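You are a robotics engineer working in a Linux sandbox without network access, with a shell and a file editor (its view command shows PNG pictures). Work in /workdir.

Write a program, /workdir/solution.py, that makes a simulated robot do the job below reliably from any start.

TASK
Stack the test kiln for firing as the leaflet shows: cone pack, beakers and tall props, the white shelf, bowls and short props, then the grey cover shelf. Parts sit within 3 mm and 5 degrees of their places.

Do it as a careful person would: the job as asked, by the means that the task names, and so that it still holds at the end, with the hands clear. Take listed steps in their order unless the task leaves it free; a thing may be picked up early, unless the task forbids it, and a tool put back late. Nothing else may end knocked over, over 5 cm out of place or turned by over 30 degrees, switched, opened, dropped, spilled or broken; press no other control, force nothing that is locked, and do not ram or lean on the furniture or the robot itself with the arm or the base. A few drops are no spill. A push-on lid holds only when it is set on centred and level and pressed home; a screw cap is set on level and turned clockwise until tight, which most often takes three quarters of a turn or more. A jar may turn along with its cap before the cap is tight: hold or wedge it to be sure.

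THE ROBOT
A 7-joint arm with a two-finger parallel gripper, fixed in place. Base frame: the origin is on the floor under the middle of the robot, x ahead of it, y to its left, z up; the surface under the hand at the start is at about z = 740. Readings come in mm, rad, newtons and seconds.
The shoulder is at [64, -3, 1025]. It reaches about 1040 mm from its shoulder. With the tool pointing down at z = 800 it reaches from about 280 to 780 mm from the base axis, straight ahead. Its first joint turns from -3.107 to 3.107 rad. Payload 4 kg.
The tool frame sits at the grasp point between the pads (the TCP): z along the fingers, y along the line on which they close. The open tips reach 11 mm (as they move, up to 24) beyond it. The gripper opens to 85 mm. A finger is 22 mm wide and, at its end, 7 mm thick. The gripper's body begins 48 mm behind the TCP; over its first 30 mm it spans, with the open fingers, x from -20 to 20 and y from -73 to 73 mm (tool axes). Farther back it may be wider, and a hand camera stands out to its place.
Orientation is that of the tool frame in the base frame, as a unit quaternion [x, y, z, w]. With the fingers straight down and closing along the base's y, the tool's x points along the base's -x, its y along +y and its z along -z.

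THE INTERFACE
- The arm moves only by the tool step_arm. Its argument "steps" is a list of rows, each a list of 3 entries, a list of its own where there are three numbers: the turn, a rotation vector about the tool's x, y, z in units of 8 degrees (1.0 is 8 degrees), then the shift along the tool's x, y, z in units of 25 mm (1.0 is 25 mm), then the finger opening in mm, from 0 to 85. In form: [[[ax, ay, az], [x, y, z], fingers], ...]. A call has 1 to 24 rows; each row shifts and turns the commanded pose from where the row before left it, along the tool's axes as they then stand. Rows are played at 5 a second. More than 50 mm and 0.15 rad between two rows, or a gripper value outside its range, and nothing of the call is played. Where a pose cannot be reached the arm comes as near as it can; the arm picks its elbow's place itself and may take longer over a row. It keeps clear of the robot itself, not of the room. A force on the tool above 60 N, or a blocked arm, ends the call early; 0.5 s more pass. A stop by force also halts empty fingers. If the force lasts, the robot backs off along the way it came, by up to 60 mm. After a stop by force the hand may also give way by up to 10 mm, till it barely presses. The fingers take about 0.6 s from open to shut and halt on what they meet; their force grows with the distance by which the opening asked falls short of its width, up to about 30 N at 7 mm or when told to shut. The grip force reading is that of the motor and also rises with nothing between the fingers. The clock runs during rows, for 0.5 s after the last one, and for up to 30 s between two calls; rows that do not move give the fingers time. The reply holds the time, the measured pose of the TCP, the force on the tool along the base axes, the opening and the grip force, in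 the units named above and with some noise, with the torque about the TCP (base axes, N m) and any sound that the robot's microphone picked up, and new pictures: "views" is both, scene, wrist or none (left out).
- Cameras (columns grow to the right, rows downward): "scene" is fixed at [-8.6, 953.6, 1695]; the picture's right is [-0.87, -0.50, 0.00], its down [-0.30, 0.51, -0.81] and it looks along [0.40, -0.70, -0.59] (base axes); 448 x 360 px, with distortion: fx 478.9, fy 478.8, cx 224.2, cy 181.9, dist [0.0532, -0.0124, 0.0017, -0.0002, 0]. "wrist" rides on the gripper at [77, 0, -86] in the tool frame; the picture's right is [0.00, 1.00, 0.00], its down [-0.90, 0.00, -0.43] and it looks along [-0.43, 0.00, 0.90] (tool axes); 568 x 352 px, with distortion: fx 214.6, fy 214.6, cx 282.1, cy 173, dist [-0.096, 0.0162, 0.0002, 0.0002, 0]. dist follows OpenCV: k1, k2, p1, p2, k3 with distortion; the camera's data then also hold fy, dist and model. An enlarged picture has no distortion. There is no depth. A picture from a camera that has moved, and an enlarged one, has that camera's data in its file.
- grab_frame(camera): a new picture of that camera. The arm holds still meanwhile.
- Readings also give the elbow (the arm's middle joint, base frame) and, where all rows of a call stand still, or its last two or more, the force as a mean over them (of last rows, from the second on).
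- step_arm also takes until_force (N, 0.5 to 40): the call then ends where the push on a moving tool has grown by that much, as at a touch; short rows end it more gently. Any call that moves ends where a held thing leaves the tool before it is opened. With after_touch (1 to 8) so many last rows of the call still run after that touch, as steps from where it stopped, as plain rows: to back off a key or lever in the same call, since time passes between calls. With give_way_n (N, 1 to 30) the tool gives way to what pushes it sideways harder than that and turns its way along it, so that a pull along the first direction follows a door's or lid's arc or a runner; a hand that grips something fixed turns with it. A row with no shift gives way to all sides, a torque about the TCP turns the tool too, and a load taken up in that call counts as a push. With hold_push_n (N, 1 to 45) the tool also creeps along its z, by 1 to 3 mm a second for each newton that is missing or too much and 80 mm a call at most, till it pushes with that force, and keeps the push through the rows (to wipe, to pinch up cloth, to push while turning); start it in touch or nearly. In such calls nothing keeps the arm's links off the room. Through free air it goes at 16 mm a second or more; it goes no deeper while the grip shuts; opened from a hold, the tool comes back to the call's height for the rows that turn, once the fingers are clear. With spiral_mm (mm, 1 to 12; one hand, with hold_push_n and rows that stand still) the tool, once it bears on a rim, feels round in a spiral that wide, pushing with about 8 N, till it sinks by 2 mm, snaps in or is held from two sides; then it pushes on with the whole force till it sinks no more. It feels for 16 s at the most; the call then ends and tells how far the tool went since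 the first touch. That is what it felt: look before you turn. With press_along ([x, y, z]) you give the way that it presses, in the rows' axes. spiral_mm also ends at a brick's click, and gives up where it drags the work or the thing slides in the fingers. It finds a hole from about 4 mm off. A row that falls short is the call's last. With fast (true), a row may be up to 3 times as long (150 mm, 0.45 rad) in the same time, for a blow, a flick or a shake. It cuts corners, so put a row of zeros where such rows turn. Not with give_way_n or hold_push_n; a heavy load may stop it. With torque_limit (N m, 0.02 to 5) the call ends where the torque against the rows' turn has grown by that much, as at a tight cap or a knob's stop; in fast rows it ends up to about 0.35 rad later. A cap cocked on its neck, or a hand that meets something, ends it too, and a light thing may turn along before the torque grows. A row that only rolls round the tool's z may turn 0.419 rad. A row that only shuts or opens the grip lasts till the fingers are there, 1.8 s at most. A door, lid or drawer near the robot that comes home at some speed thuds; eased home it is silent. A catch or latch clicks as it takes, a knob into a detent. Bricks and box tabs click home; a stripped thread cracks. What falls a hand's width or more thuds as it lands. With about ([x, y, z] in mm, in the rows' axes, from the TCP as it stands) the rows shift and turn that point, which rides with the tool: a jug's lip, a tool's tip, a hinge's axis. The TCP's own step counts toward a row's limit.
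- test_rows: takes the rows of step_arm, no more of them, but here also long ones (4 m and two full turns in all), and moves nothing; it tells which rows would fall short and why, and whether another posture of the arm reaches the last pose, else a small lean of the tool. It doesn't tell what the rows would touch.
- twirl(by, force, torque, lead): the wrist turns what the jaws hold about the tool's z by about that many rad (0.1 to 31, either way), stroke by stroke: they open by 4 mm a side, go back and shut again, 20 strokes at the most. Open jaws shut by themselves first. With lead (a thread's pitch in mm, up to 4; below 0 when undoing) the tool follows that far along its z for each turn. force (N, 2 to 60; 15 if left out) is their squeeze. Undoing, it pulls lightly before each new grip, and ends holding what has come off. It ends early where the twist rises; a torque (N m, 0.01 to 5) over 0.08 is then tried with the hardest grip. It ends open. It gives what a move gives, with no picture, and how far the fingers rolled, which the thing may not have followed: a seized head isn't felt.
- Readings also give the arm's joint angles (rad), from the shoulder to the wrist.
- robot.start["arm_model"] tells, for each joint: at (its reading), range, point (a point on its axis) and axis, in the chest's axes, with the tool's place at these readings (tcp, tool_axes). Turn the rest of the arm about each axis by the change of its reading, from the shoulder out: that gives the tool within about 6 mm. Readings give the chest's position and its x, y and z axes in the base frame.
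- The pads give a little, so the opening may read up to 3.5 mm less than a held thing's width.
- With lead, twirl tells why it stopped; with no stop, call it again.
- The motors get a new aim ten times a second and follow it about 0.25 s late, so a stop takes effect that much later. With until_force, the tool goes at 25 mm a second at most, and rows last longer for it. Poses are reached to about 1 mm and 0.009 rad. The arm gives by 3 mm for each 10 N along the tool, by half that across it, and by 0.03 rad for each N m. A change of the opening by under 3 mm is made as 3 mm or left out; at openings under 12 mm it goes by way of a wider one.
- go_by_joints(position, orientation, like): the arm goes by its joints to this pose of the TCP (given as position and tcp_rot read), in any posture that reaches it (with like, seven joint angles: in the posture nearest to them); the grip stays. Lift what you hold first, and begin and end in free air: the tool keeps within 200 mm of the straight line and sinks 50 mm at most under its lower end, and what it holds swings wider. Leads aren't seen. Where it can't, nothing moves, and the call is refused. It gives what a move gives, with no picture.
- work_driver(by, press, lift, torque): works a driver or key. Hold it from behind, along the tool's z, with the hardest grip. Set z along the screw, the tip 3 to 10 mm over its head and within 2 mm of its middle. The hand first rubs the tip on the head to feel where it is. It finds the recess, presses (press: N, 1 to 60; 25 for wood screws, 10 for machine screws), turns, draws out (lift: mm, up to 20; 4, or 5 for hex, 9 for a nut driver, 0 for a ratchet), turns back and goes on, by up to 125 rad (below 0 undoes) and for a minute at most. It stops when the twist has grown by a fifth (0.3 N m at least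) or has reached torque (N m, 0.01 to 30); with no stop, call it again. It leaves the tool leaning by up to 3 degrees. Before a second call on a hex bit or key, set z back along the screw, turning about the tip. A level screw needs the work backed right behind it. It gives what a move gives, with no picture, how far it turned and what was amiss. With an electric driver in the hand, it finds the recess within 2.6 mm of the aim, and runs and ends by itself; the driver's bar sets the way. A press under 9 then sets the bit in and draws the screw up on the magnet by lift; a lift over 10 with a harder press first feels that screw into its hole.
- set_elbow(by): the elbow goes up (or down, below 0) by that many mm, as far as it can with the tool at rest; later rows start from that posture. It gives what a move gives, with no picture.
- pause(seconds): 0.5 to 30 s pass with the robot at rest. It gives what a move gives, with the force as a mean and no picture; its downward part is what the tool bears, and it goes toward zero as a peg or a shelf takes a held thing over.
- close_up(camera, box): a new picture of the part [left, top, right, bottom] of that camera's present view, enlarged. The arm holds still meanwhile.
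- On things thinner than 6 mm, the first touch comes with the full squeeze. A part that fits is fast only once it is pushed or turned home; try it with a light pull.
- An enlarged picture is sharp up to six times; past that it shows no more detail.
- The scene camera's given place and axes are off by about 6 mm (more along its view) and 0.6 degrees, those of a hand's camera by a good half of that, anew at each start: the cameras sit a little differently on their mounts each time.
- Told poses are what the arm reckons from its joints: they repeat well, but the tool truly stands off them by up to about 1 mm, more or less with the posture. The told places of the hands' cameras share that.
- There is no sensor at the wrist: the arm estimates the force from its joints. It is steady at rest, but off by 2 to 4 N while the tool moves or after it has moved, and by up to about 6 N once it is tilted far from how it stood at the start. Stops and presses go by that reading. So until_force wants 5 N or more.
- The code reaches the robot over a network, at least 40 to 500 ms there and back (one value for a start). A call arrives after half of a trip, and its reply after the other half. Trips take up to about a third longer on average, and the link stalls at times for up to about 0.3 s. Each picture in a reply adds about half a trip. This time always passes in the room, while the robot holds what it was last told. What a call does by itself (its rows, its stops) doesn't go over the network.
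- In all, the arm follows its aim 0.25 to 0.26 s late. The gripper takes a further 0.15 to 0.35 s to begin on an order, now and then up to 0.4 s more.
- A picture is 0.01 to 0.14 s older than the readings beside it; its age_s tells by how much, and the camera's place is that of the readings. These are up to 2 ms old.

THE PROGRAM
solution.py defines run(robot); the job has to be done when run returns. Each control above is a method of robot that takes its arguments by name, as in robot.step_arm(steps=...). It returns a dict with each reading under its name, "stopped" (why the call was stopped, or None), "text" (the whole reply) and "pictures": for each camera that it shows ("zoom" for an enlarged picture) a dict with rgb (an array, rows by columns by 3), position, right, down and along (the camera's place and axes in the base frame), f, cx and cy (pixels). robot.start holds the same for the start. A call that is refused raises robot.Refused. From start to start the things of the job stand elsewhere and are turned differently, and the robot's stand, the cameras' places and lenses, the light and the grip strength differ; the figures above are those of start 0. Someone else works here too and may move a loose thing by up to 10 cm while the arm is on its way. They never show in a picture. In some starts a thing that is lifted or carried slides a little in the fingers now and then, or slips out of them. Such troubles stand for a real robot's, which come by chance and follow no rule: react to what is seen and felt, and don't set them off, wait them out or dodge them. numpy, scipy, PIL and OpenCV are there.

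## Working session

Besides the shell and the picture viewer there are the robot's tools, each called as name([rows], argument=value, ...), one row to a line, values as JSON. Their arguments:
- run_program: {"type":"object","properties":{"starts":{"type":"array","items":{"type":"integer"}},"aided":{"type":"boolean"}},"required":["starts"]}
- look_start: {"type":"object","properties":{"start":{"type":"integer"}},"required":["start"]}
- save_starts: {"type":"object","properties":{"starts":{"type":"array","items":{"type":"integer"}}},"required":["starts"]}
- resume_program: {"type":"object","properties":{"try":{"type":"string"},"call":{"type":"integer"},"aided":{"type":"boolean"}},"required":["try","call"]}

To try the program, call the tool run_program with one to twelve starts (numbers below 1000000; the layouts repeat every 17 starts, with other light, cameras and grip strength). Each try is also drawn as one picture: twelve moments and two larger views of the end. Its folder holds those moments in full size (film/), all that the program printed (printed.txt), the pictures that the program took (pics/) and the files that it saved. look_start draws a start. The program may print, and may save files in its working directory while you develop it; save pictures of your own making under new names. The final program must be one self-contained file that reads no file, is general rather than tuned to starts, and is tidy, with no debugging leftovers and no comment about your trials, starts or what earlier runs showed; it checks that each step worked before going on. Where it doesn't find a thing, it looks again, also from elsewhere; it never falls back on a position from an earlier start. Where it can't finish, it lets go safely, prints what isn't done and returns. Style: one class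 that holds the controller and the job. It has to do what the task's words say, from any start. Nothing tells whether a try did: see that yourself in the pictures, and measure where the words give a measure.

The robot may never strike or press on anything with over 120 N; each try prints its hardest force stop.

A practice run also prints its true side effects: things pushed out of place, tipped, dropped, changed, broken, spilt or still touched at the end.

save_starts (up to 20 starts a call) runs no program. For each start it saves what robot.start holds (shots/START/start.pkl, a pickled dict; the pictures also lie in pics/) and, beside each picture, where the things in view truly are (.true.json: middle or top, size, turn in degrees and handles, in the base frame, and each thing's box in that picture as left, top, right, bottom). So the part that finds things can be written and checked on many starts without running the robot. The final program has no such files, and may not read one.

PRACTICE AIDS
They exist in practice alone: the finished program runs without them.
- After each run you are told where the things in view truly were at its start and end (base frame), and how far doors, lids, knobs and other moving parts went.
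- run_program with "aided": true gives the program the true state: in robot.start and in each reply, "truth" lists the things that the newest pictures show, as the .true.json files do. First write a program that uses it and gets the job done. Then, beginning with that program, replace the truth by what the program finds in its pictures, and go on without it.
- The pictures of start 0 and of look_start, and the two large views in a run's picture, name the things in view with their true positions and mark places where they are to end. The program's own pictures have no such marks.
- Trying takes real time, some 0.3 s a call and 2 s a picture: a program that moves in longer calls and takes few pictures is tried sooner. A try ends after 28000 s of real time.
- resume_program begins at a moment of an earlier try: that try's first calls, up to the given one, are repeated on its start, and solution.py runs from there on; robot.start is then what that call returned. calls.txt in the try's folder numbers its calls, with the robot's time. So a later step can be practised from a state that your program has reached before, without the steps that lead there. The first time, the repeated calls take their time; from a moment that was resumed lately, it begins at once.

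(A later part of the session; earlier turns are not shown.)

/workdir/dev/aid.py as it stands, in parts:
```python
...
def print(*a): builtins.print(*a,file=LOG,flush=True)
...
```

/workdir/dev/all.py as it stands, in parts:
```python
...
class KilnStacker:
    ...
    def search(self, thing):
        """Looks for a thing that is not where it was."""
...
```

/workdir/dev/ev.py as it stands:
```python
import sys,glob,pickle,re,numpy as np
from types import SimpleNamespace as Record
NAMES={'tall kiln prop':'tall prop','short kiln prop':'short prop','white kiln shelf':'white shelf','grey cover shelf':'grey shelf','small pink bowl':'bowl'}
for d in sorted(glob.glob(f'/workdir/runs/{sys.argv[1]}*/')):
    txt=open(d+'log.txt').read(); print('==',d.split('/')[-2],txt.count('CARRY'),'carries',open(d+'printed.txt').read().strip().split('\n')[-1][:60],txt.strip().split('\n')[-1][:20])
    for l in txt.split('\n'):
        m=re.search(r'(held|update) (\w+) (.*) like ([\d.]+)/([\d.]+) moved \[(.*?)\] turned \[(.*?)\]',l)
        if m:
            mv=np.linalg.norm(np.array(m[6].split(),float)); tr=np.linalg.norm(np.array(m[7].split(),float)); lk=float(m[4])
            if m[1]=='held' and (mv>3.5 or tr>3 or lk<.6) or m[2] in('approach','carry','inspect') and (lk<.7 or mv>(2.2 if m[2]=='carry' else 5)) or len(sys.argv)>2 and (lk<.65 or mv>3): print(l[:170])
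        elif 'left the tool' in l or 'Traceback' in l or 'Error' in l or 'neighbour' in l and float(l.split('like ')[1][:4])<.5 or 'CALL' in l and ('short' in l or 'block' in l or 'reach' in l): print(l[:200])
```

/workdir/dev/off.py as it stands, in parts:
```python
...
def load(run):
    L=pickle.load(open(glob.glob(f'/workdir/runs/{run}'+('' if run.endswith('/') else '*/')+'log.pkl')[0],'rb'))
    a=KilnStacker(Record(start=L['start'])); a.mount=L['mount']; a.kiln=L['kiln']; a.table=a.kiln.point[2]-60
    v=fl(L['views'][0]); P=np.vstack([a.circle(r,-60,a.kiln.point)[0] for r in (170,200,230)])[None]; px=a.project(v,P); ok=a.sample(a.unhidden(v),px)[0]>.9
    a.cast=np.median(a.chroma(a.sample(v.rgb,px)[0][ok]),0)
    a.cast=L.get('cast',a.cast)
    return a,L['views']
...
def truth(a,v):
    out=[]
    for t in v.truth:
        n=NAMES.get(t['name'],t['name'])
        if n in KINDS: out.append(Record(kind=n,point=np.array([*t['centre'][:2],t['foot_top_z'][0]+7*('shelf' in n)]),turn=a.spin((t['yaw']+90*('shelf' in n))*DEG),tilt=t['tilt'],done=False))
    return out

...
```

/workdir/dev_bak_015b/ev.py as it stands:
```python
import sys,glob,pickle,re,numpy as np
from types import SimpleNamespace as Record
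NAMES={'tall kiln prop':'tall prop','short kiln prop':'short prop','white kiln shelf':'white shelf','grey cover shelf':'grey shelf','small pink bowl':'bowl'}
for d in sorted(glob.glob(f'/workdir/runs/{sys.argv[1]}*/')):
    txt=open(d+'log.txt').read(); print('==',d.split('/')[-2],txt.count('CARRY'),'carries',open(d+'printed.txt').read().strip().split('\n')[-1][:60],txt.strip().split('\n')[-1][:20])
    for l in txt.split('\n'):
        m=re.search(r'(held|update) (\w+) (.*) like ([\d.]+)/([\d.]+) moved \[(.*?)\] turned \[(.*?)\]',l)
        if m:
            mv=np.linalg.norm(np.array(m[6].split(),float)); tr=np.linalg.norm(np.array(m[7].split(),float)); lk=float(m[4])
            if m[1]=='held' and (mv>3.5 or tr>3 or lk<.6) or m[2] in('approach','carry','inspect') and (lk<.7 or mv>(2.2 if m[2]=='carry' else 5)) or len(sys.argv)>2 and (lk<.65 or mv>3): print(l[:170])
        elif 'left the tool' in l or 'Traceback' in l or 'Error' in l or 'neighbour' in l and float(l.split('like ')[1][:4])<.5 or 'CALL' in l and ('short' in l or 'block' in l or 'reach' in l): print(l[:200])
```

run_program(starts=[34,35,36,37,38,39,40,41,42,43,44,45], aided=true)

```text
start 34: the program ran to its end; ended at 462 s after 284 calls; force stops 0; side effects: none; picture: runs/016_start34/film.png
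truly, at the start (base frame, mm): tall kiln prop middle [477.0, 63.0, 777.0], turned -116.0 degrees; tall kiln prop middle [389.0, 96.0, 777.0], turned 32.0 degrees; tall kiln prop middle [556.0, 294.0, 777.0], turned 29.0 degrees; short kiln prop middle [460.0, -246.0, 765.0], turned 52.0 degrees; short kiln prop middle [565.0, -323.0, 765.0], turned 157.0 degrees; short kiln prop middle [795.0, -143.0, 765.0], turned -11.0 degrees; white kiln shelf middle [761.0, 224.0, 774.0], turned -95.0 degrees; grey cover shelf middle [765.0, -345.0, 771.0], turned -90.0 degrees; blue beaker middle [380.0, 188.0, 769.0], turned -5.0 degrees; small pink bowl middle [534.0, -239.0, 756.0], turned 86.0 degrees; green beaker middle [436.0, -103.0, 769.0], turned 58.0 degrees; small pink bowl middle [417.0, -435.0, 756.0], turned 83.0 degrees; yellow beaker middle [617.0, 171.0, 769.0], turned 167.0 degrees; small pink bowl middle [535.0, -467.0, 756.0], turned -162.0 degrees; cone pack middle [381.0, -277.0, 763.0], turned 100.0 degrees
truly, at the end (base frame, mm): tall kiln prop middle [603.0, -13.0, 837.0], turned 12.0 degrees; tall kiln prop middle [603.0, -146.0, 837.0], turned -21.0 degrees; short kiln prop middle [602.0, -13.0, 908.0], turned -173.0 degrees; short kiln prop middle [602.0, -145.0, 908.0], turned -13.0 degrees; white kiln shelf middle [640.0, -79.0, 878.0], turned -90.0 degrees; grey cover shelf middle [641.0, -79.0, 934.0], turned -90.0 degrees; blue beaker middle [577.0, -80.0, 829.0], turned -54.0 degrees; small pink bowl middle [674.0, -20.0, 899.0], turned 64.0 degrees; green beaker middle [673.0, -135.0, 829.0], turned 57.0 degrees; small pink bowl middle [675.0, -138.0, 899.0], turned 134.0 degrees; yellow beaker middle [673.0, -23.0, 829.0], turned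 156.0 degrees; small pink bowl middle [573.0, -79.0, 899.0], turned -121.0 degrees
The kiln is stacked.

start 35: the program ran to its end; ended at 505 s after 283 calls; force stops 0; side effects: none; picture: runs/016_start35/film.png
truly, at the start (base frame, mm): tall kiln prop middle [844.0, 91.0, 777.0], turned 141.0 degrees; tall kiln prop middle [473.0, 334.0, 777.0], turned -158.0 degrees; tall kiln prop middle [601.0, 428.0, 777.0], turned 78.0 degrees; short kiln prop middle [496.0, -208.0, 765.0], turned -71.0 degrees; short kiln prop middle [652.0, -382.0, 765.0], turned -148.0 degrees; short kiln prop middle [438.0, 18.0, 765.0], turned -92.0 degrees; white kiln shelf middle [740.0, 281.0, 774.0], turned -79.0 degrees; grey cover shelf middle [763.0, -194.0, 771.0], turned -88.0 degrees; blue beaker middle [577.0, 275.0, 769.0], turned 113.0 degrees; small pink bowl middle [625.0, -134.0, 756.0], turned -98.0 degrees; green beaker middle [485.0, 123.0, 769.0], turned -20.0 degrees; small pink bowl middle [541.0, -146.0, 756.0], turned 3.0 degrees; yellow beaker middle [461.0, 408.0, 769.0], turned 109.0 degrees; small pink bowl middle [574.0, -349.0, 756.0], turned 83.0 degrees; cone pack middle [495.0, -263.0, 763.0], turned 19.0 degrees
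truly, at the end (base frame, mm): tall kiln prop middle [717.0, 71.0, 837.0], turned 132.0 degrees; tall kiln prop middle [602.0, 137.0, 837.0], turned -178.0 degrees; tall kiln prop middle [603.0, 4.0, 837.0], turned 37.0 degrees; short kiln prop middle [603.0, 136.0, 908.0], turned -30.0 degrees; short kiln prop middle [603.0, 5.0, 908.0], turned -146.0 degrees; white kiln shelf middle [641.0, 71.0, 878.0], turned -90.0 degrees; grey cover shelf middle [641.0, 70.0, 934.0], turned -90.0 degrees; blue beaker middle [576.0, 71.0, 829.0], turned 92.0 degrees; small pink bowl middle [676.0, 130.0, 899.0], turned -58.0 degrees; green beaker middle [672.0, 15.0, 829.0], turned -20.0 degrees; small pink bowl middle [573.0, 70.0, 899.0], turned 1.0 degrees; yellow beaker middle [673.0, 126.0, 829.0], turned 114.0 degrees; small pink bowl middle [676.0, 11.0, 899.0], turned 123.0 degrees
The kiln is stacked.

start 36: the program ran to its end; ended at 485 s after 278 calls; force stops 0; side effects: none; picture: runs/016_start36/film.png
truly, at the start (base frame, mm): tall kiln prop middle [410.0, 295.0, 777.0], turned 157.0 degrees; tall kiln prop middle [496.0, 389.0, 777.0], turned 127.0 degrees; tall kiln prop middle [604.0, 366.0, 777.0], turned 179.0 degrees; short kiln prop middle [521.0, -34.0, 765.0], turned 110.0 degrees; short kiln prop middle [629.0, -165.0, 765.0], turned 142.0 degrees; short kiln prop middle [632.0, -304.0, 765.0], turned 162.0 degrees; white kiln shelf middle [756.0, 390.0, 774.0], turned -89.0 degrees; grey cover shelf middle [765.0, -145.0, 771.0], turned -90.0 degrees; blue beaker middle [485.0, 275.0, 769.0], turned 139.0 degrees; small pink bowl middle [805.0, 36.0, 756.0], turned -106.0 degrees; green beaker middle [598.0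, 269.0, 769.0], turned -25.0 degrees; small pink bowl middle [466.0, 186.0, 756.0], turned 29.0 degrees; yellow beaker middle [363.0, 470.0, 769.0], turned 163.0 degrees; small pink bowl middle [588.0, -235.0, 756.0], turned -150.0 degrees; cone pack middle [359.0, -113.0, 763.0], turned -81.0 degrees; shelf rest middle [765.0, -145.0, 755.0], turned -90.0 degrees
truly, at the end (base frame, mm): tall kiln prop middle [602.0, 186.0, 837.0], turned 146.0 degrees; tall kiln prop middle [602.0, 55.0, 837.0], turned 86.0 degrees; tall kiln prop middle [716.0, 120.0, 837.0], turned 148.0 degrees; short kiln prop middle [716.0, 121.0, 908.0], turned 119.0 degrees; short kiln prop middle [602.0, 186.0, 908.0], turned 171.0 degrees; short kiln prop middle [602.0, 55.0, 908.0], turned -168.0 degrees; white kiln shelf middle [641.0, 120.0, 878.0], turned -90.0 degrees; grey cover shelf middle [640.0, 120.0, 934.0], turned -90.0 degrees; blue beaker middle [576.0, 120.0, 829.0], turned 119.0 degrees; small pink bowl middle [572.0, 121.0, 899.0], turned -87.0 degrees; green beaker middle [672.0, 65.0, 829.0], turned -135.0 degrees; small pink bowl middle [675.0, 180.0, 899.0], turned 7.0 degrees; yellow beaker middle [672.0, 175.0, 829.0], turned 123.0 degrees; small pink bowl middle [674.0, 61.0, 899.0], turned -139.0 degrees; cone pack middle [640.0, 120.0, 823.0], turned -90.0 degrees
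The kiln is stacked.

start 37: the program ran to its end; ended at 458 s after 269 calls; force stops 0; side effects: none; picture: runs/016_start37/film.png
truly, at the start (base frame, mm): tall kiln prop middle [802.0, -115.0, 777.0], turned 72.0 degrees; tall kiln prop middle [471.0, 150.0, 777.0], turned 129.0 degrees; tall kiln prop middle [526.0, 66.0, 777.0], turned 77.0 degrees; short kiln prop middle [433.0, -459.0, 765.0], turned -39.0 degrees; short kiln prop middle [602.0, -361.0, 765.0], turned 70.0 degrees; short kiln prop middle [414.0, -402.0, 765.0], turned -175.0 degrees; white kiln shelf middle [749.0, 35.0, 774.0], turned -97.0 degrees; grey cover shelf middle [744.0, -432.0, 771.0], turned -88.0 degrees; blue beaker middle [431.0, -140.0, 769.0], turned 69.0 degrees; small pink bowl middle [538.0, -374.0, 756.0], turned 103.0 degrees; green beaker middle [510.0, 253.0, 769.0], turned 120.0 degrees; small pink bowl middle [402.0, -260.0, 756.0], turned -92.0 degrees; yellow beaker middle [505.0, -12.0, 769.0], turned 124.0 degrees; small pink bowl middle [499.0, -468.0, 756.0], turned 117.0 degrees; cone pack middle [596.0, -647.0, 763.0], turned 169.0 degrees
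truly, at the end (base frame, mm): tall kiln prop middle [603.0, -245.0, 837.0], turned 79.0 degrees; tall kiln prop middle [603.0, -113.0, 837.0], turned 47.0 degrees; short kiln prop middle [603.0, -245.0, 908.0], turned -9.0 degrees; short kiln prop middle [603.0, -113.0, 908.0], turned -135.0 degrees; white kiln shelf middle [641.0, -179.0, 878.0], turned -90.0 degrees; grey cover shelf middle [641.0, -179.0, 934.0], turned -90.0 degrees; blue beaker middle [576.0, -180.0, 829.0], turned 70.0 degrees; small pink bowl middle [675.0, -120.0, 899.0], turned 123.0 degrees; green beaker middle [672.0, -235.0, 829.0], turned 70.0 degrees; small pink bowl middle [572.0, -179.0, 899.0], turned -72.0 degrees; yellow beaker middle [673.0, -124.0, 829.0], turned 114.0 degrees; small pink bowl middle [675.0, -240.0, 899.0], turned 127.0 degrees; cone pack middle [640.0, -180.0, 823.0], turned -90.0 degrees
The kiln is stacked.

start 38: the program ran to its end; ended at 499 s after 282 calls; force stops 0; side effects: none; picture: runs/016_start38/film.png
truly, at the start (base frame, mm): tall kiln prop middle [474.0, -114.0, 777.0], turned -95.0 degrees; tall kiln prop middle [495.0, 306.0, 777.0], turned 53.0 degrees; tall kiln prop middle [671.0, 354.0, 777.0], turned -92.0 degrees; short kiln prop middle [690.0, -474.0, 765.0], turned 4.0 degrees; short kiln prop middle [523.0, -351.0, 765.0], turned -111.0 degrees; short kiln prop middle [386.0, -213.0, 765.0], turned -142.0 degrees; white kiln shelf middle [711.0, 161.0, 774.0], turned -91.0 degrees; grey cover shelf middle [736.0, -312.0, 771.0], turned -90.0 degrees; blue beaker middle [455.0, 157.0, 769.0], turned -89.0 degrees; small pink bowl middle [530.0, 132.0, 756.0], turned -1.0 degrees; green beaker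 middle [544.0, 215.0, 769.0], turned 123.0 degrees; small pink bowl middle [595.0, -375.0, 756.0], turned 49.0 degrees; yellow beaker middle [436.0, -33.0, 769.0], turned 163.0 degrees; small pink bowl middle [637.0, -564.0, 756.0], turned 125.0 degrees; cone pack middle [550.0, -294.0, 763.0], turned -22.0 degrees; shelf rest middle [736.0, -312.0, 755.0], turned -90.0 degrees
truly, at the end (base frame, mm): tall kiln prop middle [603.0, -14.0, 837.0], turned 13.0 degrees; tall kiln prop middle [602.0, -146.0, 837.0], turned -141.0 degrees; short kiln prop middle [602.0, -145.0, 908.0], turned 20.0 degrees; short kiln prop middle [604.0, -13.0, 908.0], turned -72.0 degrees; white kiln shelf middle [641.0, -80.0, 878.0], turned -91.0 degrees; grey cover shelf middle [642.0, -80.0, 934.0], turned -90.0 degrees; blue beaker middle [576.0, -80.0, 829.0], turned -119.0 degrees; small pink bowl middle [676.0, -21.0, 899.0], turned -33.0 degrees; green beaker middle [673.0, -135.0, 829.0], turned 73.0 degrees; small pink bowl middle [573.0, -80.0, 899.0], turned 57.0 degrees; yellow beaker middle [672.0, -24.0, 829.0], turned -176.0 degrees; small pink bowl middle [675.0, -140.0, 899.0], turned 169.0 degrees
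The kiln is stacked.

start 39: the program ran to its end; ended at 521 s after 306 calls; force stops 0; side effects: none; picture: runs/016_start39/film.png
truly, at the start (base frame, mm): tall kiln prop middle [550.0, -136.0, 777.0], turned 180.0 degrees; tall kiln prop middle [679.0, 110.0, 777.0], turned 173.0 degrees; tall kiln prop middle [537.0, 102.0, 777.0], turned -40.0 degrees; short kiln prop middle [574.0, -522.0, 765.0], turned 104.0 degrees; short kiln prop middle [836.0, -341.0, 765.0], turned -22.0 degrees; short kiln prop middle [532.0, -679.0, 765.0], turned -142.0 degrees; white kiln shelf middle [765.0, -15.0, 774.0], turned -90.0 degrees; grey cover shelf middle [765.0, -545.0, 771.0], turned -90.0 degrees; blue beaker middle [418.0, -28.0, 769.0], turned 106.0 degrees; small pink bowl middle [520.0, -460.0, 756.0], turned -4.0 degrees; green beaker middle [623.0, 19.0, 769.0], turned -126.0 degrees; small pink bowl middle [477.0, -204.0, 756.0], turned 34.0 degrees; yellow beaker middle [541.0, -57.0, 769.0], turned -85.0 degrees; small pink bowl middle [349.0, -337.0, 756.0], turned 101.0 degrees; cone pack middle [353.0, -477.0, 763.0], turned 109.0 degrees; shelf rest middle [765.0, -15.0, 755.0], turned -90.0 degrees
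truly, at the end (base frame, mm): tall kiln prop middle [603.0, -214.0, 837.0], turned 143.0 degrees; tall kiln prop middle [603.0, -345.0, 837.0], turned -79.0 degrees; short kiln prop middle [602.0, -346.0, 908.0], turned -38.0 degrees; short kiln prop middle [602.0, -214.0, 908.0], turned -99.0 degrees; white kiln shelf middle [640.0, -279.0, 878.0], turned -90.0 degrees; grey cover shelf middle [640.0, -279.0, 934.0], turned -90.0 degrees; blue beaker middle [577.0, -280.0, 829.0], turned 77.0 degrees; small pink bowl middle [572.0, -281.0, 899.0], turned 6.0 degrees; green beaker middle [672.0, -334.0, 829.0], turned -156.0 degrees; small pink bowl middle [674.0, -220.0, 899.0], turned 5.0 degrees; yellow beaker middle [672.0, -224.0, 829.0], turned -81.0 degrees; small pink bowl middle [675.0, -339.0, 899.0], turned 121.0 degrees; cone pack middle [640.0, -281.0, 823.0], turned -90.0 degrees
The kiln is stacked.

start 40: the program ran to its end; ended at 484 s after 269 calls; force stops 0; side effects: none; picture: runs/016_start40/film.png
truly, at the start (base frame, mm): tall kiln prop middle [824.0, 202.0, 777.0], turned -91.0 degrees; tall kiln prop middle [843.0, 136.0, 777.0], turned 107.0 degrees; tall kiln prop middle [639.0, 295.0, 777.0], turned -86.0 degrees; short kiln prop middle [455.0, -76.0, 765.0], turned -113.0 degrees; short kiln prop middle [669.0, -349.0, 765.0], turned -164.0 degrees; short kiln prop middle [507.0, -83.0, 765.0], turned 145.0 degrees; white kiln shelf middle [765.0, 335.0, 774.0], turned -90.0 degrees; grey cover shelf middle [722.0, -175.0, 771.0], turned -106.0 degrees; blue beaker middle [593.0, 377.0, 769.0], turned -175.0 degrees; small pink bowl middle [346.0, 15.0, 756.0], turned -20.0 degrees; green beaker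 middle [464.0, 99.0, 769.0], turned 87.0 degrees; small pink bowl middle [523.0, -391.0, 756.0], turned 49.0 degrees; yellow beaker middle [449.0, 253.0, 769.0], turned 8.0 degrees; small pink bowl middle [476.0, -152.0, 756.0], turned -4.0 degrees; cone pack middle [567.0, -231.0, 763.0], turned 29.0 degrees
truly, at the end (base frame, mm): tall kiln prop middle [603.0, 5.0, 837.0], turned -120.0 degrees; tall kiln prop middle [602.0, 135.0, 837.0], turned -86.0 degrees; short kiln prop middle [603.0, 135.0, 908.0], turned -95.0 degrees; short kiln prop middle [603.0, 4.0, 908.0], turned -143.0 degrees; white kiln shelf middle [641.0, 70.0, 878.0], turned -90.0 degrees; grey cover shelf middle [640.0, 69.0, 934.0], turned -90.0 degrees; blue beaker middle [576.0, 70.0, 829.0], turned 166.0 degrees; small pink bowl middle [572.0, 70.0, 899.0], turned -22.0 degrees; green beaker middle [672.0, 14.0, 829.0], turned 67.0 degrees; small pink bowl middle [675.0, 10.0, 899.0], turned 98.0 degrees; yellow beaker middle [672.0, 126.0, 829.0], turned -1.0 degrees; small pink bowl middle [675.0, 130.0, 899.0], turned 56.0 degrees
The kiln is stacked.

start 41: the program ran to its end; ended at 512 s after 290 calls; force stops 0; side effects: none; picture: runs/016_start41/film.png
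truly, at the start (base frame, mm): tall kiln prop middle [624.0, -7.0, 777.0], turned 60.0 degrees; tall kiln prop middle [578.0, 49.0, 777.0], turned 129.0 degrees; tall kiln prop middle [809.0, -202.0, 777.0], turned 174.0 degrees; short kiln prop middle [507.0, -471.0, 765.0], turned -117.0 degrees; short kiln prop middle [674.0, -625.0, 765.0], turned -36.0 degrees; short kiln prop middle [504.0, -579.0, 765.0], turned -23.0 degrees; white kiln shelf middle [765.0, 85.0, 774.0], turned -90.0 degrees; grey cover shelf middle [734.0, -456.0, 771.0], turned -98.0 degrees; blue beaker middle [450.0, 48.0, 769.0], turned -28.0 degrees; small pink bowl middle [436.0, -175.0, 756.0], turned 166.0 degrees; green beaker middle [522.0, -23.0, 769.0], turned -169.0 degrees; small pink bowl middle [525.0, -344.0, 756.0], turned -7.0 degrees; yellow beaker middle [426.0, 164.0, 769.0], turned 12.0 degrees; small pink bowl middle [440.0, -449.0, 756.0], turned -114.0 degrees; cone pack middle [601.0, -322.0, 763.0], turned 179.0 degrees
truly, at the end (base frame, mm): tall kiln prop middle [603.0, -245.0, 837.0], turned 89.0 degrees; short kiln prop middle [603.0, -247.0, 908.0], turned -6.0 degrees; short kiln prop middle [603.0, -114.0, 908.0], turned 19.0 degrees; white kiln shelf middle [641.0, -180.0, 878.0], turned -90.0 degrees; grey cover shelf middle [642.0, -180.0, 934.0], turned -90.0 degrees; blue beaker middle [576.0, -180.0, 829.0], turned -57.0 degrees; small pink bowl middle [572.0, -179.0, 899.0], turned 176.0 degrees; green beaker middle [673.0, -235.0, 829.0], turned 170.0 degrees; small pink bowl middle [676.0, -121.0, 899.0], turned 62.0 degrees; yellow beaker middle [673.0, -124.0, 829.0], turned 2.0 degrees; small pink bowl middle [675.0, -240.0, 899.0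], turned -94.0 degrees; cone pack middle [641.0, -180.0, 823.0], turned -90.0 degrees
The kiln is stacked.

start 42: the program ran to its end; ended at 472 s after 267 calls; force stops 0; side effects: none; picture: runs/016_start42/film.png
truly, at the start (base frame, mm): tall kiln prop middle [597.0, 219.0, 777.0], turned -171.0 degrees; tall kiln prop middle [475.0, -204.0, 777.0], turned -96.0 degrees; tall kiln prop middle [481.0, 102.0, 777.0], turned -7.0 degrees; short kiln prop middle [456.0, -48.0, 765.0], turned -165.0 degrees; short kiln prop middle [358.0, -337.0, 765.0], turned 170.0 degrees; short kiln prop middle [620.0, -389.0, 765.0], turned 123.0 degrees; white kiln shelf middle [740.0, 62.0, 774.0], turned -69.0 degrees; grey cover shelf middle [761.0, -425.0, 771.0], turned -92.0 degrees; blue beaker middle [402.0, 23.0, 769.0], turned 108.0 degrees; small pink bowl middle [561.0, -422.0, 756.0], turned 89.0 degrees; green beaker middle [478.0, 31.0, 769.0], turned 2.0 degrees; small pink bowl middle [640.0, -653.0, 756.0], turned 169.0 degrees; yellow beaker middle [499.0, 220.0, 769.0], turned 8.0 degrees; small pink bowl middle [545.0, -563.0, 756.0], turned -147.0 degrees; cone pack middle [474.0, -314.0, 763.0], turned -19.0 degrees; shelf rest middle [740.0, 62.0, 755.0], turned -69.0 degrees
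truly, at the end (base frame, mm): tall kiln prop middle [603.0, -246.0, 837.0], turned 139.0 degrees; tall kiln prop middle [603.0, -114.0, 837.0], turned -37.0 degrees; short kiln prop middle [603.0, -114.0, 908.0], turned -164.0 degrees; short kiln prop middle [602.0, -246.0, 908.0], turned -160.0 degrees; white kiln shelf middle [641.0, -180.0, 878.0], turned -90.0 degrees; grey cover shelf middle [641.0, -180.0, 934.0], turned -90.0 degrees; blue beaker middle [576.0, -180.0, 829.0], turned 88.0 degrees; small pink bowl middle [675.0, -121.0, 899.0], turned 98.0 degrees; green beaker middle [672.0, -236.0, 829.0], turned -56.0 degrees; small pink bowl middle [674.0, -240.0, 899.0], turned -164.0 degrees; yellow beaker middle [673.0, -124.0, 829.0], turned -12.0 degrees; small pink bowl middle [571.0, -180.0, 899.0], turned -116.0 degrees; cone pack middle [641.0, -180.0, 823.0], turned -90.0 degrees
The kiln is stacked.

start 43: the program ran to its end; ended at 523 s after 302 calls; force stops 0; side effects: none; picture: runs/016_start43/film.png
truly, at the start (base frame, mm): tall kiln prop middle [705.0, 453.0, 777.0], turned 163.0 degrees; tall kiln prop middle [508.0, 357.0, 777.0], turned 43.0 degrees; tall kiln prop middle [458.0, 305.0, 777.0], turned -167.0 degrees; short kiln prop middle [478.0, 14.0, 765.0], turned 54.0 degrees; short kiln prop middle [555.0, -335.0, 765.0], turned 134.0 degrees; short kiln prop middle [443.0, -358.0, 765.0], turned -57.0 degrees; white kiln shelf middle [710.0, 254.0, 774.0], turned -108.0 degrees; grey cover shelf middle [760.0, -253.0, 771.0], turned -95.0 degrees; blue beaker middle [439.0, -82.0, 769.0], turned -65.0 degrees; small pink bowl middle [396.0, -187.0, 756.0], turned 137.0 degrees; green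 beaker middle [540.0, 261.0, 769.0], turned 93.0 degrees; small pink bowl middle [649.0, -452.0, 756.0], turned 173.0 degrees; yellow beaker middle [450.0, 209.0, 769.0], turned 134.0 degrees; small pink bowl middle [558.0, -168.0, 756.0], turned 127.0 degrees; cone pack middle [619.0, -285.0, 763.0], turned 70.0 degrees
truly, at the end (base frame, mm): tall kiln prop middle [602.0, -46.0, 837.0], turned 111.0 degrees; short kiln prop middle [603.0, 87.0, 908.0], turned 74.0 degrees; short kiln prop middle [601.0, -45.0, 908.0], turned -16.0 degrees; white kiln shelf middle [640.0, 20.0, 878.0], turned -90.0 degrees; grey cover shelf middle [641.0, 20.0, 934.0], turned -91.0 degrees; blue beaker middle [577.0, 21.0, 829.0], turned -55.0 degrees; small pink bowl middle [572.0, 21.0, 899.0], turned 168.0 degrees; green beaker middle [672.0, -34.0, 829.0], turned 54.0 degrees; small pink bowl middle [674.0, -40.0, 899.0], turned -127.0 degrees; yellow beaker middle [673.0, 77.0, 829.0], turned 113.0 degrees; small pink bowl middle [676.0, 79.0, 899.0], turned 113.0 degrees
The kiln is stacked.

start 44: the program ran to its end; ended at 489 s after 270 calls; force stops 0; side effects: none; picture: runs/016_start44/film.png
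truly, at the start (base frame, mm): tall kiln prop middle [589.0, 155.0, 777.0], turned 160.0 degrees; tall kiln prop middle [792.0, -214.0, 777.0], turned 33.0 degrees; tall kiln prop middle [587.0, -96.0, 777.0], turned -35.0 degrees; short kiln prop middle [497.0, -129.0, 765.0], turned -18.0 degrees; short kiln prop middle [664.0, -678.0, 765.0], turned 83.0 degrees; short kiln prop middle [348.0, -649.0, 765.0], turned 64.0 degrees; white kiln shelf middle [746.0, 42.0, 774.0], turned -97.0 degrees; grey cover shelf middle [712.0, -513.0, 771.0], turned -71.0 degrees; blue beaker middle [560.0, 12.0, 769.0], turned -109.0 degrees; small pink bowl middle [422.0, -360.0, 756.0], turned -101.0 degrees; green beaker middle [420.0, -64.0, 769.0], turned -59.0 degrees; small pink bowl middle [532.0, -490.0, 756.0], turned 2.0 degrees; yellow beaker middle [478.0, 74.0, 769.0], turned -66.0 degrees; small pink bowl middle [501.0, -412.0, 756.0], turned 97.0 degrees; cone pack middle [492.0, -562.0, 763.0], turned 67.0 degrees
truly, at the end (base frame, mm): tall kiln prop middle [603.0, -346.0, 837.0], turned 111.0 degrees; tall kiln prop middle [603.0, -214.0, 837.0], turned -48.0 degrees; short kiln prop middle [604.0, -214.0, 908.0], turned 77.0 degrees; short kiln prop middle [604.0, -346.0, 908.0], turned 104.0 degrees; white kiln shelf middle [641.0, -280.0, 878.0], turned -90.0 degrees; grey cover shelf middle [642.0, -280.0, 934.0], turned -90.0 degrees; blue beaker middle [577.0, -280.0, 829.0], turned -138.0 degrees; small pink bowl middle [574.0, -280.0, 899.0], turned -90.0 degrees; green beaker middle [672.0, -335.0, 829.0], turned -79.0 degrees; small pink bowl middle [676.0, -340.0, 899.0], turned 22.0 degrees; yellow beaker middle [673.0, -224.0, 829.0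], turned -76.0 degrees; small pink bowl middle [676.0, -220.0, 899.0], turned 66.0 degrees; cone pack middle [639.0, -279.0, 823.0], turned -89.0 degrees
The kiln is stacked.

start 45: the program ran to its end; ended at 445 s after 270 calls; force stops 0; side effects: none; picture: runs/016_start45/film.png
truly, at the start (base frame, mm): tall kiln prop middle [560.0, 121.0, 777.0], turned -151.0 degrees; tall kiln prop middle [405.0, 96.0, 777.0], turned -132.0 degrees; tall kiln prop middle [816.0, -92.0, 777.0], turned -46.0 degrees; short kiln prop middle [458.0, -115.0, 765.0], turned 145.0 degrees; short kiln prop middle [604.0, -418.0, 765.0], turned -55.0 degrees; short kiln prop middle [512.0, -340.0, 765.0], turned 128.0 degrees; white kiln shelf middle [744.0, 138.0, 774.0], turned -104.0 degrees; grey cover shelf middle [741.0, -430.0, 771.0], turned -96.0 degrees; blue beaker middle [570.0, 44.0, 769.0], turned -128.0 degrees; small pink bowl middle [463.0, -475.0, 756.0], turned 95.0 degrees; green beaker middle [432.0, -50.0, 769.0], turned -139.0 degrees; small pink bowl middle [455.0, -639.0, 756.0], turned -28.0 degrees; yellow beaker middle [495.0, 274.0, 769.0], turned -103.0 degrees; small pink bowl middle [622.0, -589.0, 756.0], turned 165.0 degrees; cone pack middle [398.0, -275.0, 763.0], turned -119.0 degrees; shelf rest middle [744.0, 138.0, 755.0], turned -104.0 degrees
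truly, at the end (base frame, mm): tall kiln prop middle [602.0, -246.0, 837.0], turned 178.0 degrees; short kiln prop middle [718.0, -181.0, 908.0], turned 104.0 degrees; short kiln prop middle [603.0, -247.0, 908.0], turned -47.0 degrees; short kiln prop middle [603.0, -116.0, 908.0], turned 158.0 degrees; white kiln shelf middle [641.0, -181.0, 878.0], turned -90.0 degrees; grey cover shelf middle [642.0, -181.0, 934.0], turned -90.0 degrees; blue beaker middle [577.0, -180.0, 829.0], turned -118.0 degrees; small pink bowl middle [676.0, -122.0, 899.0], turned 134.0 degrees; green beaker middle [673.0, -235.0, 829.0], turned -139.0 degrees; small pink bowl middle [674.0, -240.0, 899.0], turned 3.0 degrees; yellow beaker middle [673.0, -125.0, 829.0], turned -123.0 degrees; small pink bowl middle [572.0, -180.0, 899.0], turned -165.0 degrees; cone pack middle [641.0, -180.0, 823.0], turned -90.0 degrees
The kiln is stacked.
```

```bash
cd /workdir; cat > dev/fe.py <<'P'
import sys,glob,pickle,numpy as np
from types import SimpleNamespace as Record
np.set_printoptions(precision=1,suppress=True,linewidth=220)
NAMES={'tall kiln prop':'tall prop','short kiln prop':'short prop','white kiln shelf':'white shelf','grey cover shelf':'grey shelf','small pink bowl':'bowl'}
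PL=[('cone pack',0,0,823),('blue beaker',-64,0,829),('yellow beaker',32,55.4,829),('green beaker',32,-55.4,829),('tall prop',76,0,837),('tall prop',-38,65.8,837),('tall prop',-38,-65.8,837),('white shelf',0,0,878),
 ('bowl',34.3,59.4,899),('bowl',-68.6,0,899),('bowl',34.3,-59.4,899),('short prop',76,0,908),('short prop',-38,65.8,908),('short prop',-38,-65.8,908),('grey shelf',0,0,934)]
A=[];K=[]
for d in sorted(glob.glob(f'/workdir/runs/{sys.argv[1]}*/')):
    L=pickle.load(open(d+'log.pkl','rb')); ky=min([-280,-180,-80,20,70,120],key=lambda k:abs(k-L['kiln'].point[1])); E=np.full((15,4),np.nan)
    for v in L['views']:
        for i,(n,x,y,z) in enumerate(PL):
            c=[t for t in v.truth if NAMES.get(t['name'],t['name'])==n and np.linalg.norm(np.array(t['centre'])-[640+x,ky+y,z])<12]
            if c: E[i]=[*(np.array(c[0]['centre'])-[640+x,ky+y,z]),(c[0]['yaw']+90+60)%120-60 if 'shelf' in n else c[0]['yaw']+90 if 'pack' in n else c[0]['tilt']]
    e=np.linalg.norm(E[:,:2],axis=1); A.append(E); k=L['kiln'].point-[640,ky,800]; K.append(k)
    print(d.split('/')[-2],'ky',ky,'kiln',k,'mount',L['mount'][:3],'err',e,'ang',np.nanmax(abs(E[:,3])))
A=np.array(A)
for i,p in enumerate(PL): print(p[:3],np.nanmean(A[:,i],0),np.nanstd(A[:,i],0))
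print(L['views'][-1].truth[0])
P
python3 dev/fe.py 016; python3 dev/ev.py 016
```

```text
016_start34 ky -80 kiln [-0.2  1.5  0. ] mount [ 2.5  1.1 -5.2] err [1.4 1.  1.9 1.1 1.4 1.6 1.  1.  0.7 1.9 1.6 1.  1.2 0.8 1.4] ang 1.0
016_start35 ky 70 kiln [-0.3  1.1  1.6] mount [ 1.8  0.7 -3.1] err [1.  1.  1.2 0.4 1.4 1.2 1.  1.4 1.8 1.6 1.7 1.  1.  1.3 1. ] ang 0.0
016_start36 ky 120 kiln [-0.7  0.6  0.8] mount [-0.6  0.8 -6.8] err [0.  0.  0.4 0.4 0.  0.2 0.8 1.  0.9 1.2 0.5 1.  0.2 0.8 0. ] ang 0.0
016_start37 ky -180 kiln [1.1 0.9 0.1] mount [-1.8  3.7  2.7] err [0.  0.  1.2 0.4 1.  1.6 1.3 1.4 0.9 1.2 0.9 1.4 1.6 1.3 1.4] ang 0.0
016_start38 ky -80 kiln [-1.  -0.7  0.3] mount [ 4.8 -1.9  0.7] err [1.  0.  0.6 1.1 1.4 1.  0.2 1.  1.7 1.6 0.9 1.4 2.3 0.8 2. ] ang 1.0
016_start39 ky -280 kiln [-0.2 -1.7  1.1] mount [-0.4  0.2  0.3] err [1.  1.  0.6 1.4 1.  1.  1.3 1.  0.7 1.2 0.8 1.  0.2 0.2 1. ] ang 0.0
016_start40 ky 70 kiln [-0.5  0.3  0.4] mount [-3.2  0.7 -0.3] err [1.  0.  0.6 0.6 0.  0.8 1.3 1.  0.9 0.6 0.9 1.  1.3 1.  1. ] ang 0.0
016_start41 ky -180 kiln [-0.8  0.7 -0. ] mount [0.7 2.1 2.6] err [1.  0.  1.2 1.1 0.  0.2 1.3 1.  1.7 1.2 0.9 2.2 1.  1.6 2. ] ang 0.0
016_start42 ky -180 kiln [ 0.  -1.4  0.6] mount [2.7 0.7 2. ] err [1.  0.  1.2 0.6 1.  1.  1.  1.  0.8 0.4 0.7 1.4 1.  0.2 1. ] ang 0.0
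016_start43 ky 20 kiln [-1.4 -1.8  0.5] mount [ 1.   0.4 -0.7] err [1.  1.4 1.9 1.4 0.  1.  0.2 0.  1.7 1.2 0.7 1.  1.6 1.3 1. ] ang 1.0
016_start44 ky -280 kiln [ 1.2 -0.2  0.2] mount [ 0.4 -0.3  2.6] err [1.4 1.  1.2 0.4 1.4 1.  1.  1.  1.8 2.6 1.8 2.  2.  2.  2. ] ang 1.0
016_start45 ky -180 kiln [ 0.3 -0.8  1. ] mount [ 2.1 -2.4 -0.4] err [1.  1.  1.1 1.1 1.  0.8 0.2 1.4 2.2 0.6 0.7 2.2 2.1 1.6 2.2] ang 0.0
('cone pack', 0, 0) [0.1 0.1 0.  0.2] [0.8 0.6 0.  0.4]
('blue beaker', -64, 0) [0.4 0.2 0.  0. ] [0.5 0.4 0.  0. ]
('yellow beaker', 32, 55.4) [0.7 0.6 0.  0. ] [0.5 0.6 0.  0. ]
('green beaker', 32, -55.4) [0.3 0.4 0.  0. ] [0.5 0.6 0.  0. ]
('tall prop', 76, 0) [0.6 0.4 0.  0. ] [0.5 0.5 0.  0. ]
('tall prop', -38, 65.8) [0.6 0.3 0.  0. ] [0.5 0.6 0.  0. ]
('tall prop', -38, -65.8) [0.7 0.2 0.  0. ] [0.5 0.5 0.  0. ]
('white shelf', 0, 0) [ 0.8  0.2  0.  -0.1] [0.4 0.6 0.  0.3]
('bowl', 34.3, 59.4) [1.  0.1 0.  0. ] [0.7 0.6 0.  0. ]
('bowl', -68.6, 0) [0.9 0.3 0.  0. ] [0.7 0.6 0.  0. ]
('bowl', 34.3, -59.4) [ 0.5 -0.2  0.   0. ] [0.7 0.6 0.  0. ]
('short prop', 76, 0) [ 0.8 -0.2  0.   0. ] [0.8 0.9 0.  0. ]
('short prop', -38, 65.8) [0.9 0.3 0.  0. ] [0.6 0.9 0.  0. ]
('short prop', -38, -65.8) [0.5 0.1 0.  0. ] [0.8 0.7 0.  0. ]
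('grey shelf', 0, 0) [ 1.1  0.1  0.  -0.1] [0.8 0.6 0.  0.3]
{'name': 'tall kiln prop', 'centre': [602.0, -115.0, 837.0], 'size': [26.0, 25.0, 74.0], 'yaw': 179.0, 'tilt': 0, 'foot_top_z': [800.0, 874.0]}
== 016_start34 16 carries The kiln is stacked. real 506 cpu 19 kiln
  166 held measure_held white shelf like 0.83/0.0 moved [ 0.4  0.2 -5.4] turned [ 0.  -5.1 -0.2] | fit-true [-0.7  0.5 -1.4] tilt 4 yaw -90.0
  272 held measure_held grey shelf like 0.76/0.0 moved [ 0.5  0.  -3.7] turned [ 0.2 -1.5  0. ] | fit-true [-1.1  1.1 -1.5] tilt 2 yaw -90.0
== 016_start35 16 carries The kiln is stacked. real 536 cpu 19 kiln
  68 update approach yellow beaker like 0.00/1.0 moved [ 0.5 -2.9  0. ] turned [0. 0. 0.] | fit-true [-77.3 -37.1   1.6] tilt 0 yaw 114.0
== 016_start36 15 carries The kiln is stacked. real 520 cpu 19 kiln
== 016_start37 15 carries The kiln is stacked. real 501 cpu 19 kiln
== 016_start38 16 carries The kiln is stacked. real 530 cpu 18 kiln
  235 held measure_held short prop like 0.89/0.0 moved [-1.7 -1.  -3.8] turned [-0.2  0.   0.1] | fit-true [-2.  -1.1  0. ] tilt 0 yaw -72.0
== 016_start39 17 carries The kiln is stacked. real 566 cpu 20 kiln
  89 update approach yellow beaker like 0.04/1.0 moved [-1.7  0.2  0. ] turned [0. 0. 0.] | fit-true [ -5.8 -52.5   1.1] tilt 0 yaw -90.0
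== 016_start40 15 carries The kiln is stacked. real 507 cpu 17 kiln
== 016_start41 16 carries The kiln is stacked. real 548 cpu 19 kiln
== 016_start42 15 carries The kiln is stacked. real 510 cpu 17 kiln
== 016_start43 17 carries The kiln is stacked. real 567 cpu 21 kiln
  40 held measure_held short prop like 0.85/0.0 moved [ -0.1  -0.8 -19.7] turned [-0.2  0.1  0. ] | fit-true [-0.1 -2.1  1.2] tilt 1 yaw 102.0
  83 update approach yellow beaker like 0.00/1.0 moved [0. 0. 0.] turned [0. 0. 0.] | fit-true [ 51.5 -66.3   0.5] tilt 0 yaw 132.0
  162 held measure_held tall prop like 0.65/0.0 moved [-0.2 -1.3 -3.5] turned [-0.6  0.  -0.1] | fit-true [-2.1 -1.2 -3.4] tilt 1 yaw 112.0
== 016_start44 15 carries The kiln is stacked. real 521 cpu 18 kiln
  59 held measure_held blue beaker like 0.78/0.0 moved [-0.6  0.8 -8. ] turned [ 0.5 -0.2  0. ] | fit-true [ 0.5 -0.6 -0.9] tilt 0 yaw -138.0
  152 held measure_held white shelf like 0.80/0.0 moved [-0.5 -0.1 -4.3] turned [-0.1 -4.   0.1] | fit-true [ 1.  -0.9 -0.1] tilt 4 yaw -90.0
  228 update carry short prop like 0.68/1.0 moved [ 0.1 -0.6  0. ] turned [0. 0. 0.] | fit-true [ 0.1 -0.9  0.2] tilt 0 yaw 77.0
== 016_start45 15 carries The kiln is stacked. real 489 cpu 18 kiln
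```

```bash
cd /workdir; cat > dev/fb.py <<'P'
import sys,glob,pickle,re,numpy as np
from types import SimpleNamespace as Record
np.set_printoptions(precision=2,suppress=True,linewidth=220)
R={}
for p in sys.argv[1:]:
  for d in sorted(glob.glob(f'/workdir/runs/{p}*/')):
    txt=open(d+'log.txt').read(); k=np.array(re.search(r'kiln \[(.*)\]',txt)[1].split(),float); ky=min([-280,-180,-80,20,70,120],key=lambda y:abs(y-k[1])); k-=[640,ky,800]
    ok=False
    for l in txt.split('\n'):
        if 'CARRY' in l: z=float(re.search(r'-> \[(.*?)\]',l)[1].split()[2]); ok=z>790
        m=re.search(r'(held|update) (\w+) (.*) like ([\d.]+)/([\d.]+) moved \[(.*?)\] turned \[(.*?)\] \| fit-true \[(.*?)\]',l)
        if m and ok and float(m[4])>.7:
            mv,ft=np.array(m[6].split(),float),np.array(m[8].split(),float)
            if np.linalg.norm(ft)<6 and np.linalg.norm(mv[:2])<5: R.setdefault((m[2],m[3].replace('blue ','').replace('green ','').replace('yellow ','')),[]).append([*mv,*(ft-k)])
        m=re.search(r'down off \[(.*?)\]',l)
        if m and ok: R.setdefault(('down',''),[]).append([*np.array(m[1].split(),float),0,0,0])
for k in sorted(R): X=np.array(R[k]); print(k,len(X),'moved',np.median(X[:,:3],0),X[:,:2].std(0),'fit-true-kiln',X[:,3:].mean(0),X[:,3:].std(0))
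P
python3 dev/fb.py 016; sed -n 1,200p runs/016_start44/log.txt | grep -A7 'CARRY \(white\|bowl\)' | cut -c1-190 | head -40
```

```text
('approach', 'beaker') 36 moved [-0.85 -0.8   0.  ] [0.58 0.68] fit-true-kiln [ 0.09 -0.27 -0.  ] [0.52 0.52 0.  ]
('approach', 'bowl') 38 moved [-1.55 -1.5   0.  ] [0.88 0.77] fit-true-kiln [-0.04 -0.32  0.  ] [0.58 0.41 0.  ]
('approach', 'cone pack') 12 moved [-0.05  0.05  0.  ] [0.29 0.36] fit-true-kiln [-0.17 -0.15 -0.  ] [0.38 0.64 0.  ]
('approach', 'grey shelf') 12 moved [-0.9  -0.65  0.  ] [0.52 0.56] fit-true-kiln [-0.39  0.16 -0.  ] [0.54 0.22 0.  ]
('approach', 'short prop') 36 moved [-0.6  -0.25  0.  ] [0.43 0.54] fit-true-kiln [-0.29 -0.17 -0.  ] [0.51 0.51 0.  ]
('approach', 'tall prop') 36 moved [-0.5 -1.   0. ] [0.43 0.52] fit-true-kiln [-0.15 -0.38 -0.  ] [0.6  0.59 0.  ]
('approach', 'white shelf') 12 moved [-0.05 -0.15  0.  ] [0.56 0.56] fit-true-kiln [-0.17 -0.07  0.5 ] [0.41 0.58 0.  ]
('carry', 'beaker') 36 moved [0.3  0.05 0.  ] [0.45 0.36] fit-true-kiln [-0.1 -0.3 -0. ] [0.42 0.4  0.  ]
('carry', 'bowl') 37 moved [ 0.7 -0.2  0. ] [0.52 0.41] fit-true-kiln [-0.14 -0.34 -0.  ] [0.37 0.44 0.  ]
('carry', 'cone pack') 12 moved [0.2 0.  0. ] [0.42 0.58] fit-true-kiln [ 0.17 -0.17 -0.  ] [0.68 0.31 0.  ]
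('carry', 'grey shelf') 12 moved [0.15 0.   0.  ] [0.42 0.37] fit-true-kiln [-0.63  0.   -0.  ] [0.62 0.47 0.  ]
('carry', 'short prop') 35 moved [ 0.1 -0.1  0. ] [0.37 0.35] fit-true-kiln [-0.32 -0.26 -0.  ] [0.43 0.48 0.  ]
('carry', 'tall prop') 36 moved [ 0.3 -0.1  0. ] [0.41 0.28] fit-true-kiln [-0.32 -0.35 -0.  ] [0.35 0.39 0.  ]
('carry', 'white shelf') 12 moved [0.2 0.  0. ] [0.39 0.29] fit-true-kiln [-0.59 -0.23  0.33] [0.43 0.42 0.37]
('check_stack', 'beaker') 36 moved [0.  0.2 0. ] [0.36 0.31] fit-true-kiln [-0.04 -0.1  -0.  ] [0.31 0.45 0.  ]
('check_stack', 'bowl') 36 moved [-0.05  0.15  0.  ] [0.34 0.4 ] fit-true-kiln [-0.11 -0.12 -0.  ] [0.42 0.36 0.  ]
('check_stack', 'cone pack') 12 moved [-0.15  0.15  0.  ] [0.49 0.38] fit-true-kiln [ 0.  -0.2 -0. ] [0.35 0.48 0.  ]
('check_stack', 'grey shelf') 12 moved [ 0.35 -0.2   0.  ] [0.49 0.3 ] fit-true-kiln [-0.31 -0.1  -0.  ] [0.4  0.46 0.  ]
('check_stack', 'short prop') 36 moved [0.4 0.1 0. ] [0.31 0.35] fit-true-kiln [-0.07 -0.2  -0.  ] [0.41 0.44 0.  ]
('check_stack', 'tall prop') 36 moved [0.  0.1 0. ] [0.3  0.36] fit-true-kiln [-0.27 -0.15 -0.  ] [0.33 0.46 0.  ]
('check_stack', 'white shelf') 12 moved [0.25 0.   0.  ] [0.31 0.25] fit-true-kiln [-0.37 -0.15  0.5 ] [0.48 0.4  0.  ]
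('down', '') 182 moved [ 0.1 -0.1 -0.1] [0.34 0.39] fit-true-kiln [0. 0. 0.] [0. 0. 0.]
('inspect', 'beaker') 3 moved [ 0.2 -0.7  0. ] [0.29 0.21] fit-true-kiln [ 0.33 -0.43 -0.  ] [0.61 0.25 0.  ]
('measure_held', 'beaker') 36 moved [-0.3  -0.05 -0.3 ] [0.43 0.67] fit-true-kiln [-0.27 -0.21 -0.55] [0.4  0.42 0.46]
('measure_held', 'bowl') 37 moved [-0.9 -0.2 -0.7] [0.64 0.79] fit-true-kiln [-0.67 -0.18 -0.9 ] [0.48 0.37 0.36]
('measure_held', 'cone pack') 13 moved [ 0.  -0.7  0. ] [0.83 0.76] fit-true-kiln [0.25 0.   0.4 ] [0.67 0.67 0.72]
('measure_held', 'grey shelf') 8 moved [ 0.4 -0.2 -1.1] [0.44 0.62] fit-true-kiln [-0.45 -0.22 -1.18] [0.7  0.34 0.39]
('measure_held', 'short prop') 33 moved [-0.4  0.  -0.1] [0.55 0.64] fit-true-kiln [-0.62 -0.09 -0.15] [0.45 0.45 0.51]
('measure_held', 'tall prop') 31 moved [-0.2  0.1 -0.2] [0.35 0.62] fit-true-kiln [-0.65 -0.3  -0.42] [0.4  0.45 0.49]
('measure_held', 'white shelf') 12 moved [-0.4   0.1  -1.05] [0.34 0.68] fit-true-kiln [-0.46 -0.21 -0.74] [0.23 0.43 0.4 ]
('search', 'beaker') 6 moved [ 0.  -0.2  0. ] [0.68 1.71] fit-true-kiln [ 0.67 -0.82 -0.  ] [0.6  1.92 0.  ]
('search', 'bowl') 5 moved [-0.4  0.6  0. ] [0.75 0.39] fit-true-kiln [ 0.44  1.38 -0.  ] [0.96 0.54 0.  ]
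('search', 'cone pack') 3 moved [-0.1  0.1  0. ] [0.57 1.1 ] fit-true-kiln [ 0.1  -0.53 -0.  ] [0.51 1.07 0.  ]
('search', 'grey shelf') 2 moved [-0.7  -0.45  0.  ] [0.   0.95] fit-true-kiln [ 0.25  0.65 -0.  ] [0.65 0.95 0.  ]
('search', 'short prop') 6 moved [-0.15  0.4   0.  ] [0.69 1.46] fit-true-kiln [ 0.43  0.35 -0.  ] [0.53 1.53 0.  ]
('search', 'tall prop') 8 moved [-0.1 -0.7  0. ] [0.48 0.53] fit-true-kiln [ 0.04  0.12 -0.  ] [0.8 0.4 0. ]
('search', 'white shelf') 3 moved [-0.7  0.3  0. ] [0.33 0.78] fit-true-kiln [-0.83  0.07  0.5 ] [0.34 0.9  0.  ]
142 t=261.7 CARRY white shelf [746.8  42.  770.2] tilt 0 yaw -6 -> [ 641.2 -280.2  874.2] tilt 0
  145 update approach white shelf like 0.92/0.6 moved [ 0.1 -0.2  0. ] turned [ 0.   0.  -0.5] | fit-true [ 0.9 -0.2  0.7] tilt 0 yaw -97.0
  148 shut w=16.0 hand [-7.   0.2  3. ] F=[-0.2, -1.0, 3.2]
  152 held measure_held white shelf like 0.80/0.0 moved [-0.5 -0.1 -4.3] turned [-0.1 -4.   0.1] | fit-true [ 1.  -0.9 -0.1] tilt 4 yaw -90.0
  153 down off [ 0.5  0.4 -0.8] F=[1.1, -1.9, -3.3] hand [-0.2  0.3 -1.5] J3=-0.374
  156 update carry white shelf like 0.85/0.6 moved [0.9 0.  0. ] turned [ 0.  0. -0.] | fit-true [ 1.1 -0.1 -0.3] tilt 0 yaw -90.0
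156 t=286.9 CARRY bowl [ 506.1 -410.5  740.2] tilt 0 yaw 0 -> [ 675.9 -220.7  883.2] tilt 0
  159 update approach bowl like 0.93/1.0 moved [-4.2 -2.4  0. ] turned [0. 0. 0.] | fit-true [ 0.9 -0.9  0.2] tilt 0 yaw 97.0
  162 shut w=45.6 hand [ 9.9 -0.1  5.1] F=[1.0, -1.2, 0.0]
  166 held measure_held bowl like 0.80/0.0 moved [-0.3 -0.8 -0.4] turned [-0.2  0.4 -0. ] | fit-true [-0.  -0.8 -1. ] tilt 0 yaw 67.0
  167 down off [ 0.8 -0.1  0.2] F=[0.6, -0.3, 0.6] hand [-19.8   0.2   5.6] J3=-0.33
  170 update carry bowl like 0.91/1.0 moved [ 0.9 -0.3  0. ] turned [0. 0. 0.] | fit-true [ 0.8 -1.   0.2] tilt 0 yaw 66.0
170 t=310.7 CARRY bowl [ 426.3 -359.9  740.2] tilt 0 yaw 0 -> [ 573.1 -280.2  883.2] tilt 0
  173 update approach bowl like 0.95/1.0 moved [-4.  -0.6  0. ] turned [0. 0. 0.] | fit-true [ 0.3 -0.6  0.2] tilt 0 yaw -101.0
  176 shut w=45.1 hand [-40.4   0.    0.1] F=[1.5, -0.3, 0.8]
  180 held measure_held bowl like 0.80/0.0 moved [-1.3  0.3 -1.1] turned [0.  0.3 0. ] | fit-true [-0.5 -0.2 -0.8] tilt 0 yaw -90.0
  181 down off [ 0.2  0.3 -0.9] F=[1.1, -0.3, 1.0] hand [-29.8  -0.2   0.3] J3=-0.321
  184 update carry bowl like 0.94/1.0 moved [ 1.3 -0.1  0. ] turned [0. 0. 0.] | fit-true [ 0.3 -0.3  0.2] tilt 0 yaw -90.0
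184 t=334.4 CARRY bowl [ 535.8 -488.3  740.2] tilt 0 yaw 0 -> [ 676.  -339.5  883.2] tilt 0
  187 update approach bowl like 0.95/1.0 moved [-3.1 -2.   0. ] turned [0. 0. 0.] | fit-true [ 0.6 -0.4  0.2] tilt 0 yaw 2.0
  190 shut w=45.6 hand [-50.4   0.2   5. ] F=[2.0, -0.9, 1.3]
  194 held measure_held bowl like 0.86/0.0 moved [-0.7 -0.2 -1.2] turned [ 0.1  0.3 -0. ] | fit-true [-0.1  0.2 -0.8] tilt 0 yaw 22.0
  195 down off [-0.  -0.4 -1.1] F=[0.8, -2.4, 0.8] hand [-29.9   0.2   5.1] J3=-0.284
  198 update carry bowl like 0.92/1.0 moved [ 0.8 -0.4  0. ] turned [0. 0. 0.] | fit-true [ 0.8 -0.9  0.2] tilt 0 yaw 22.0
198 t=357.4 CARRY short prop [ 498.3 -128.2  740.2] tilt 0 yaw 0 -> [ 718.1 -280.1  883.2] tilt 0
  201 update approach short prop like 0.94/1.0 moved [-0.6 -1.   0. ] turned [0. 0. 0.] | fit-true [ 0.7 -0.2  0.2] tilt 0 yaw -18.0
```

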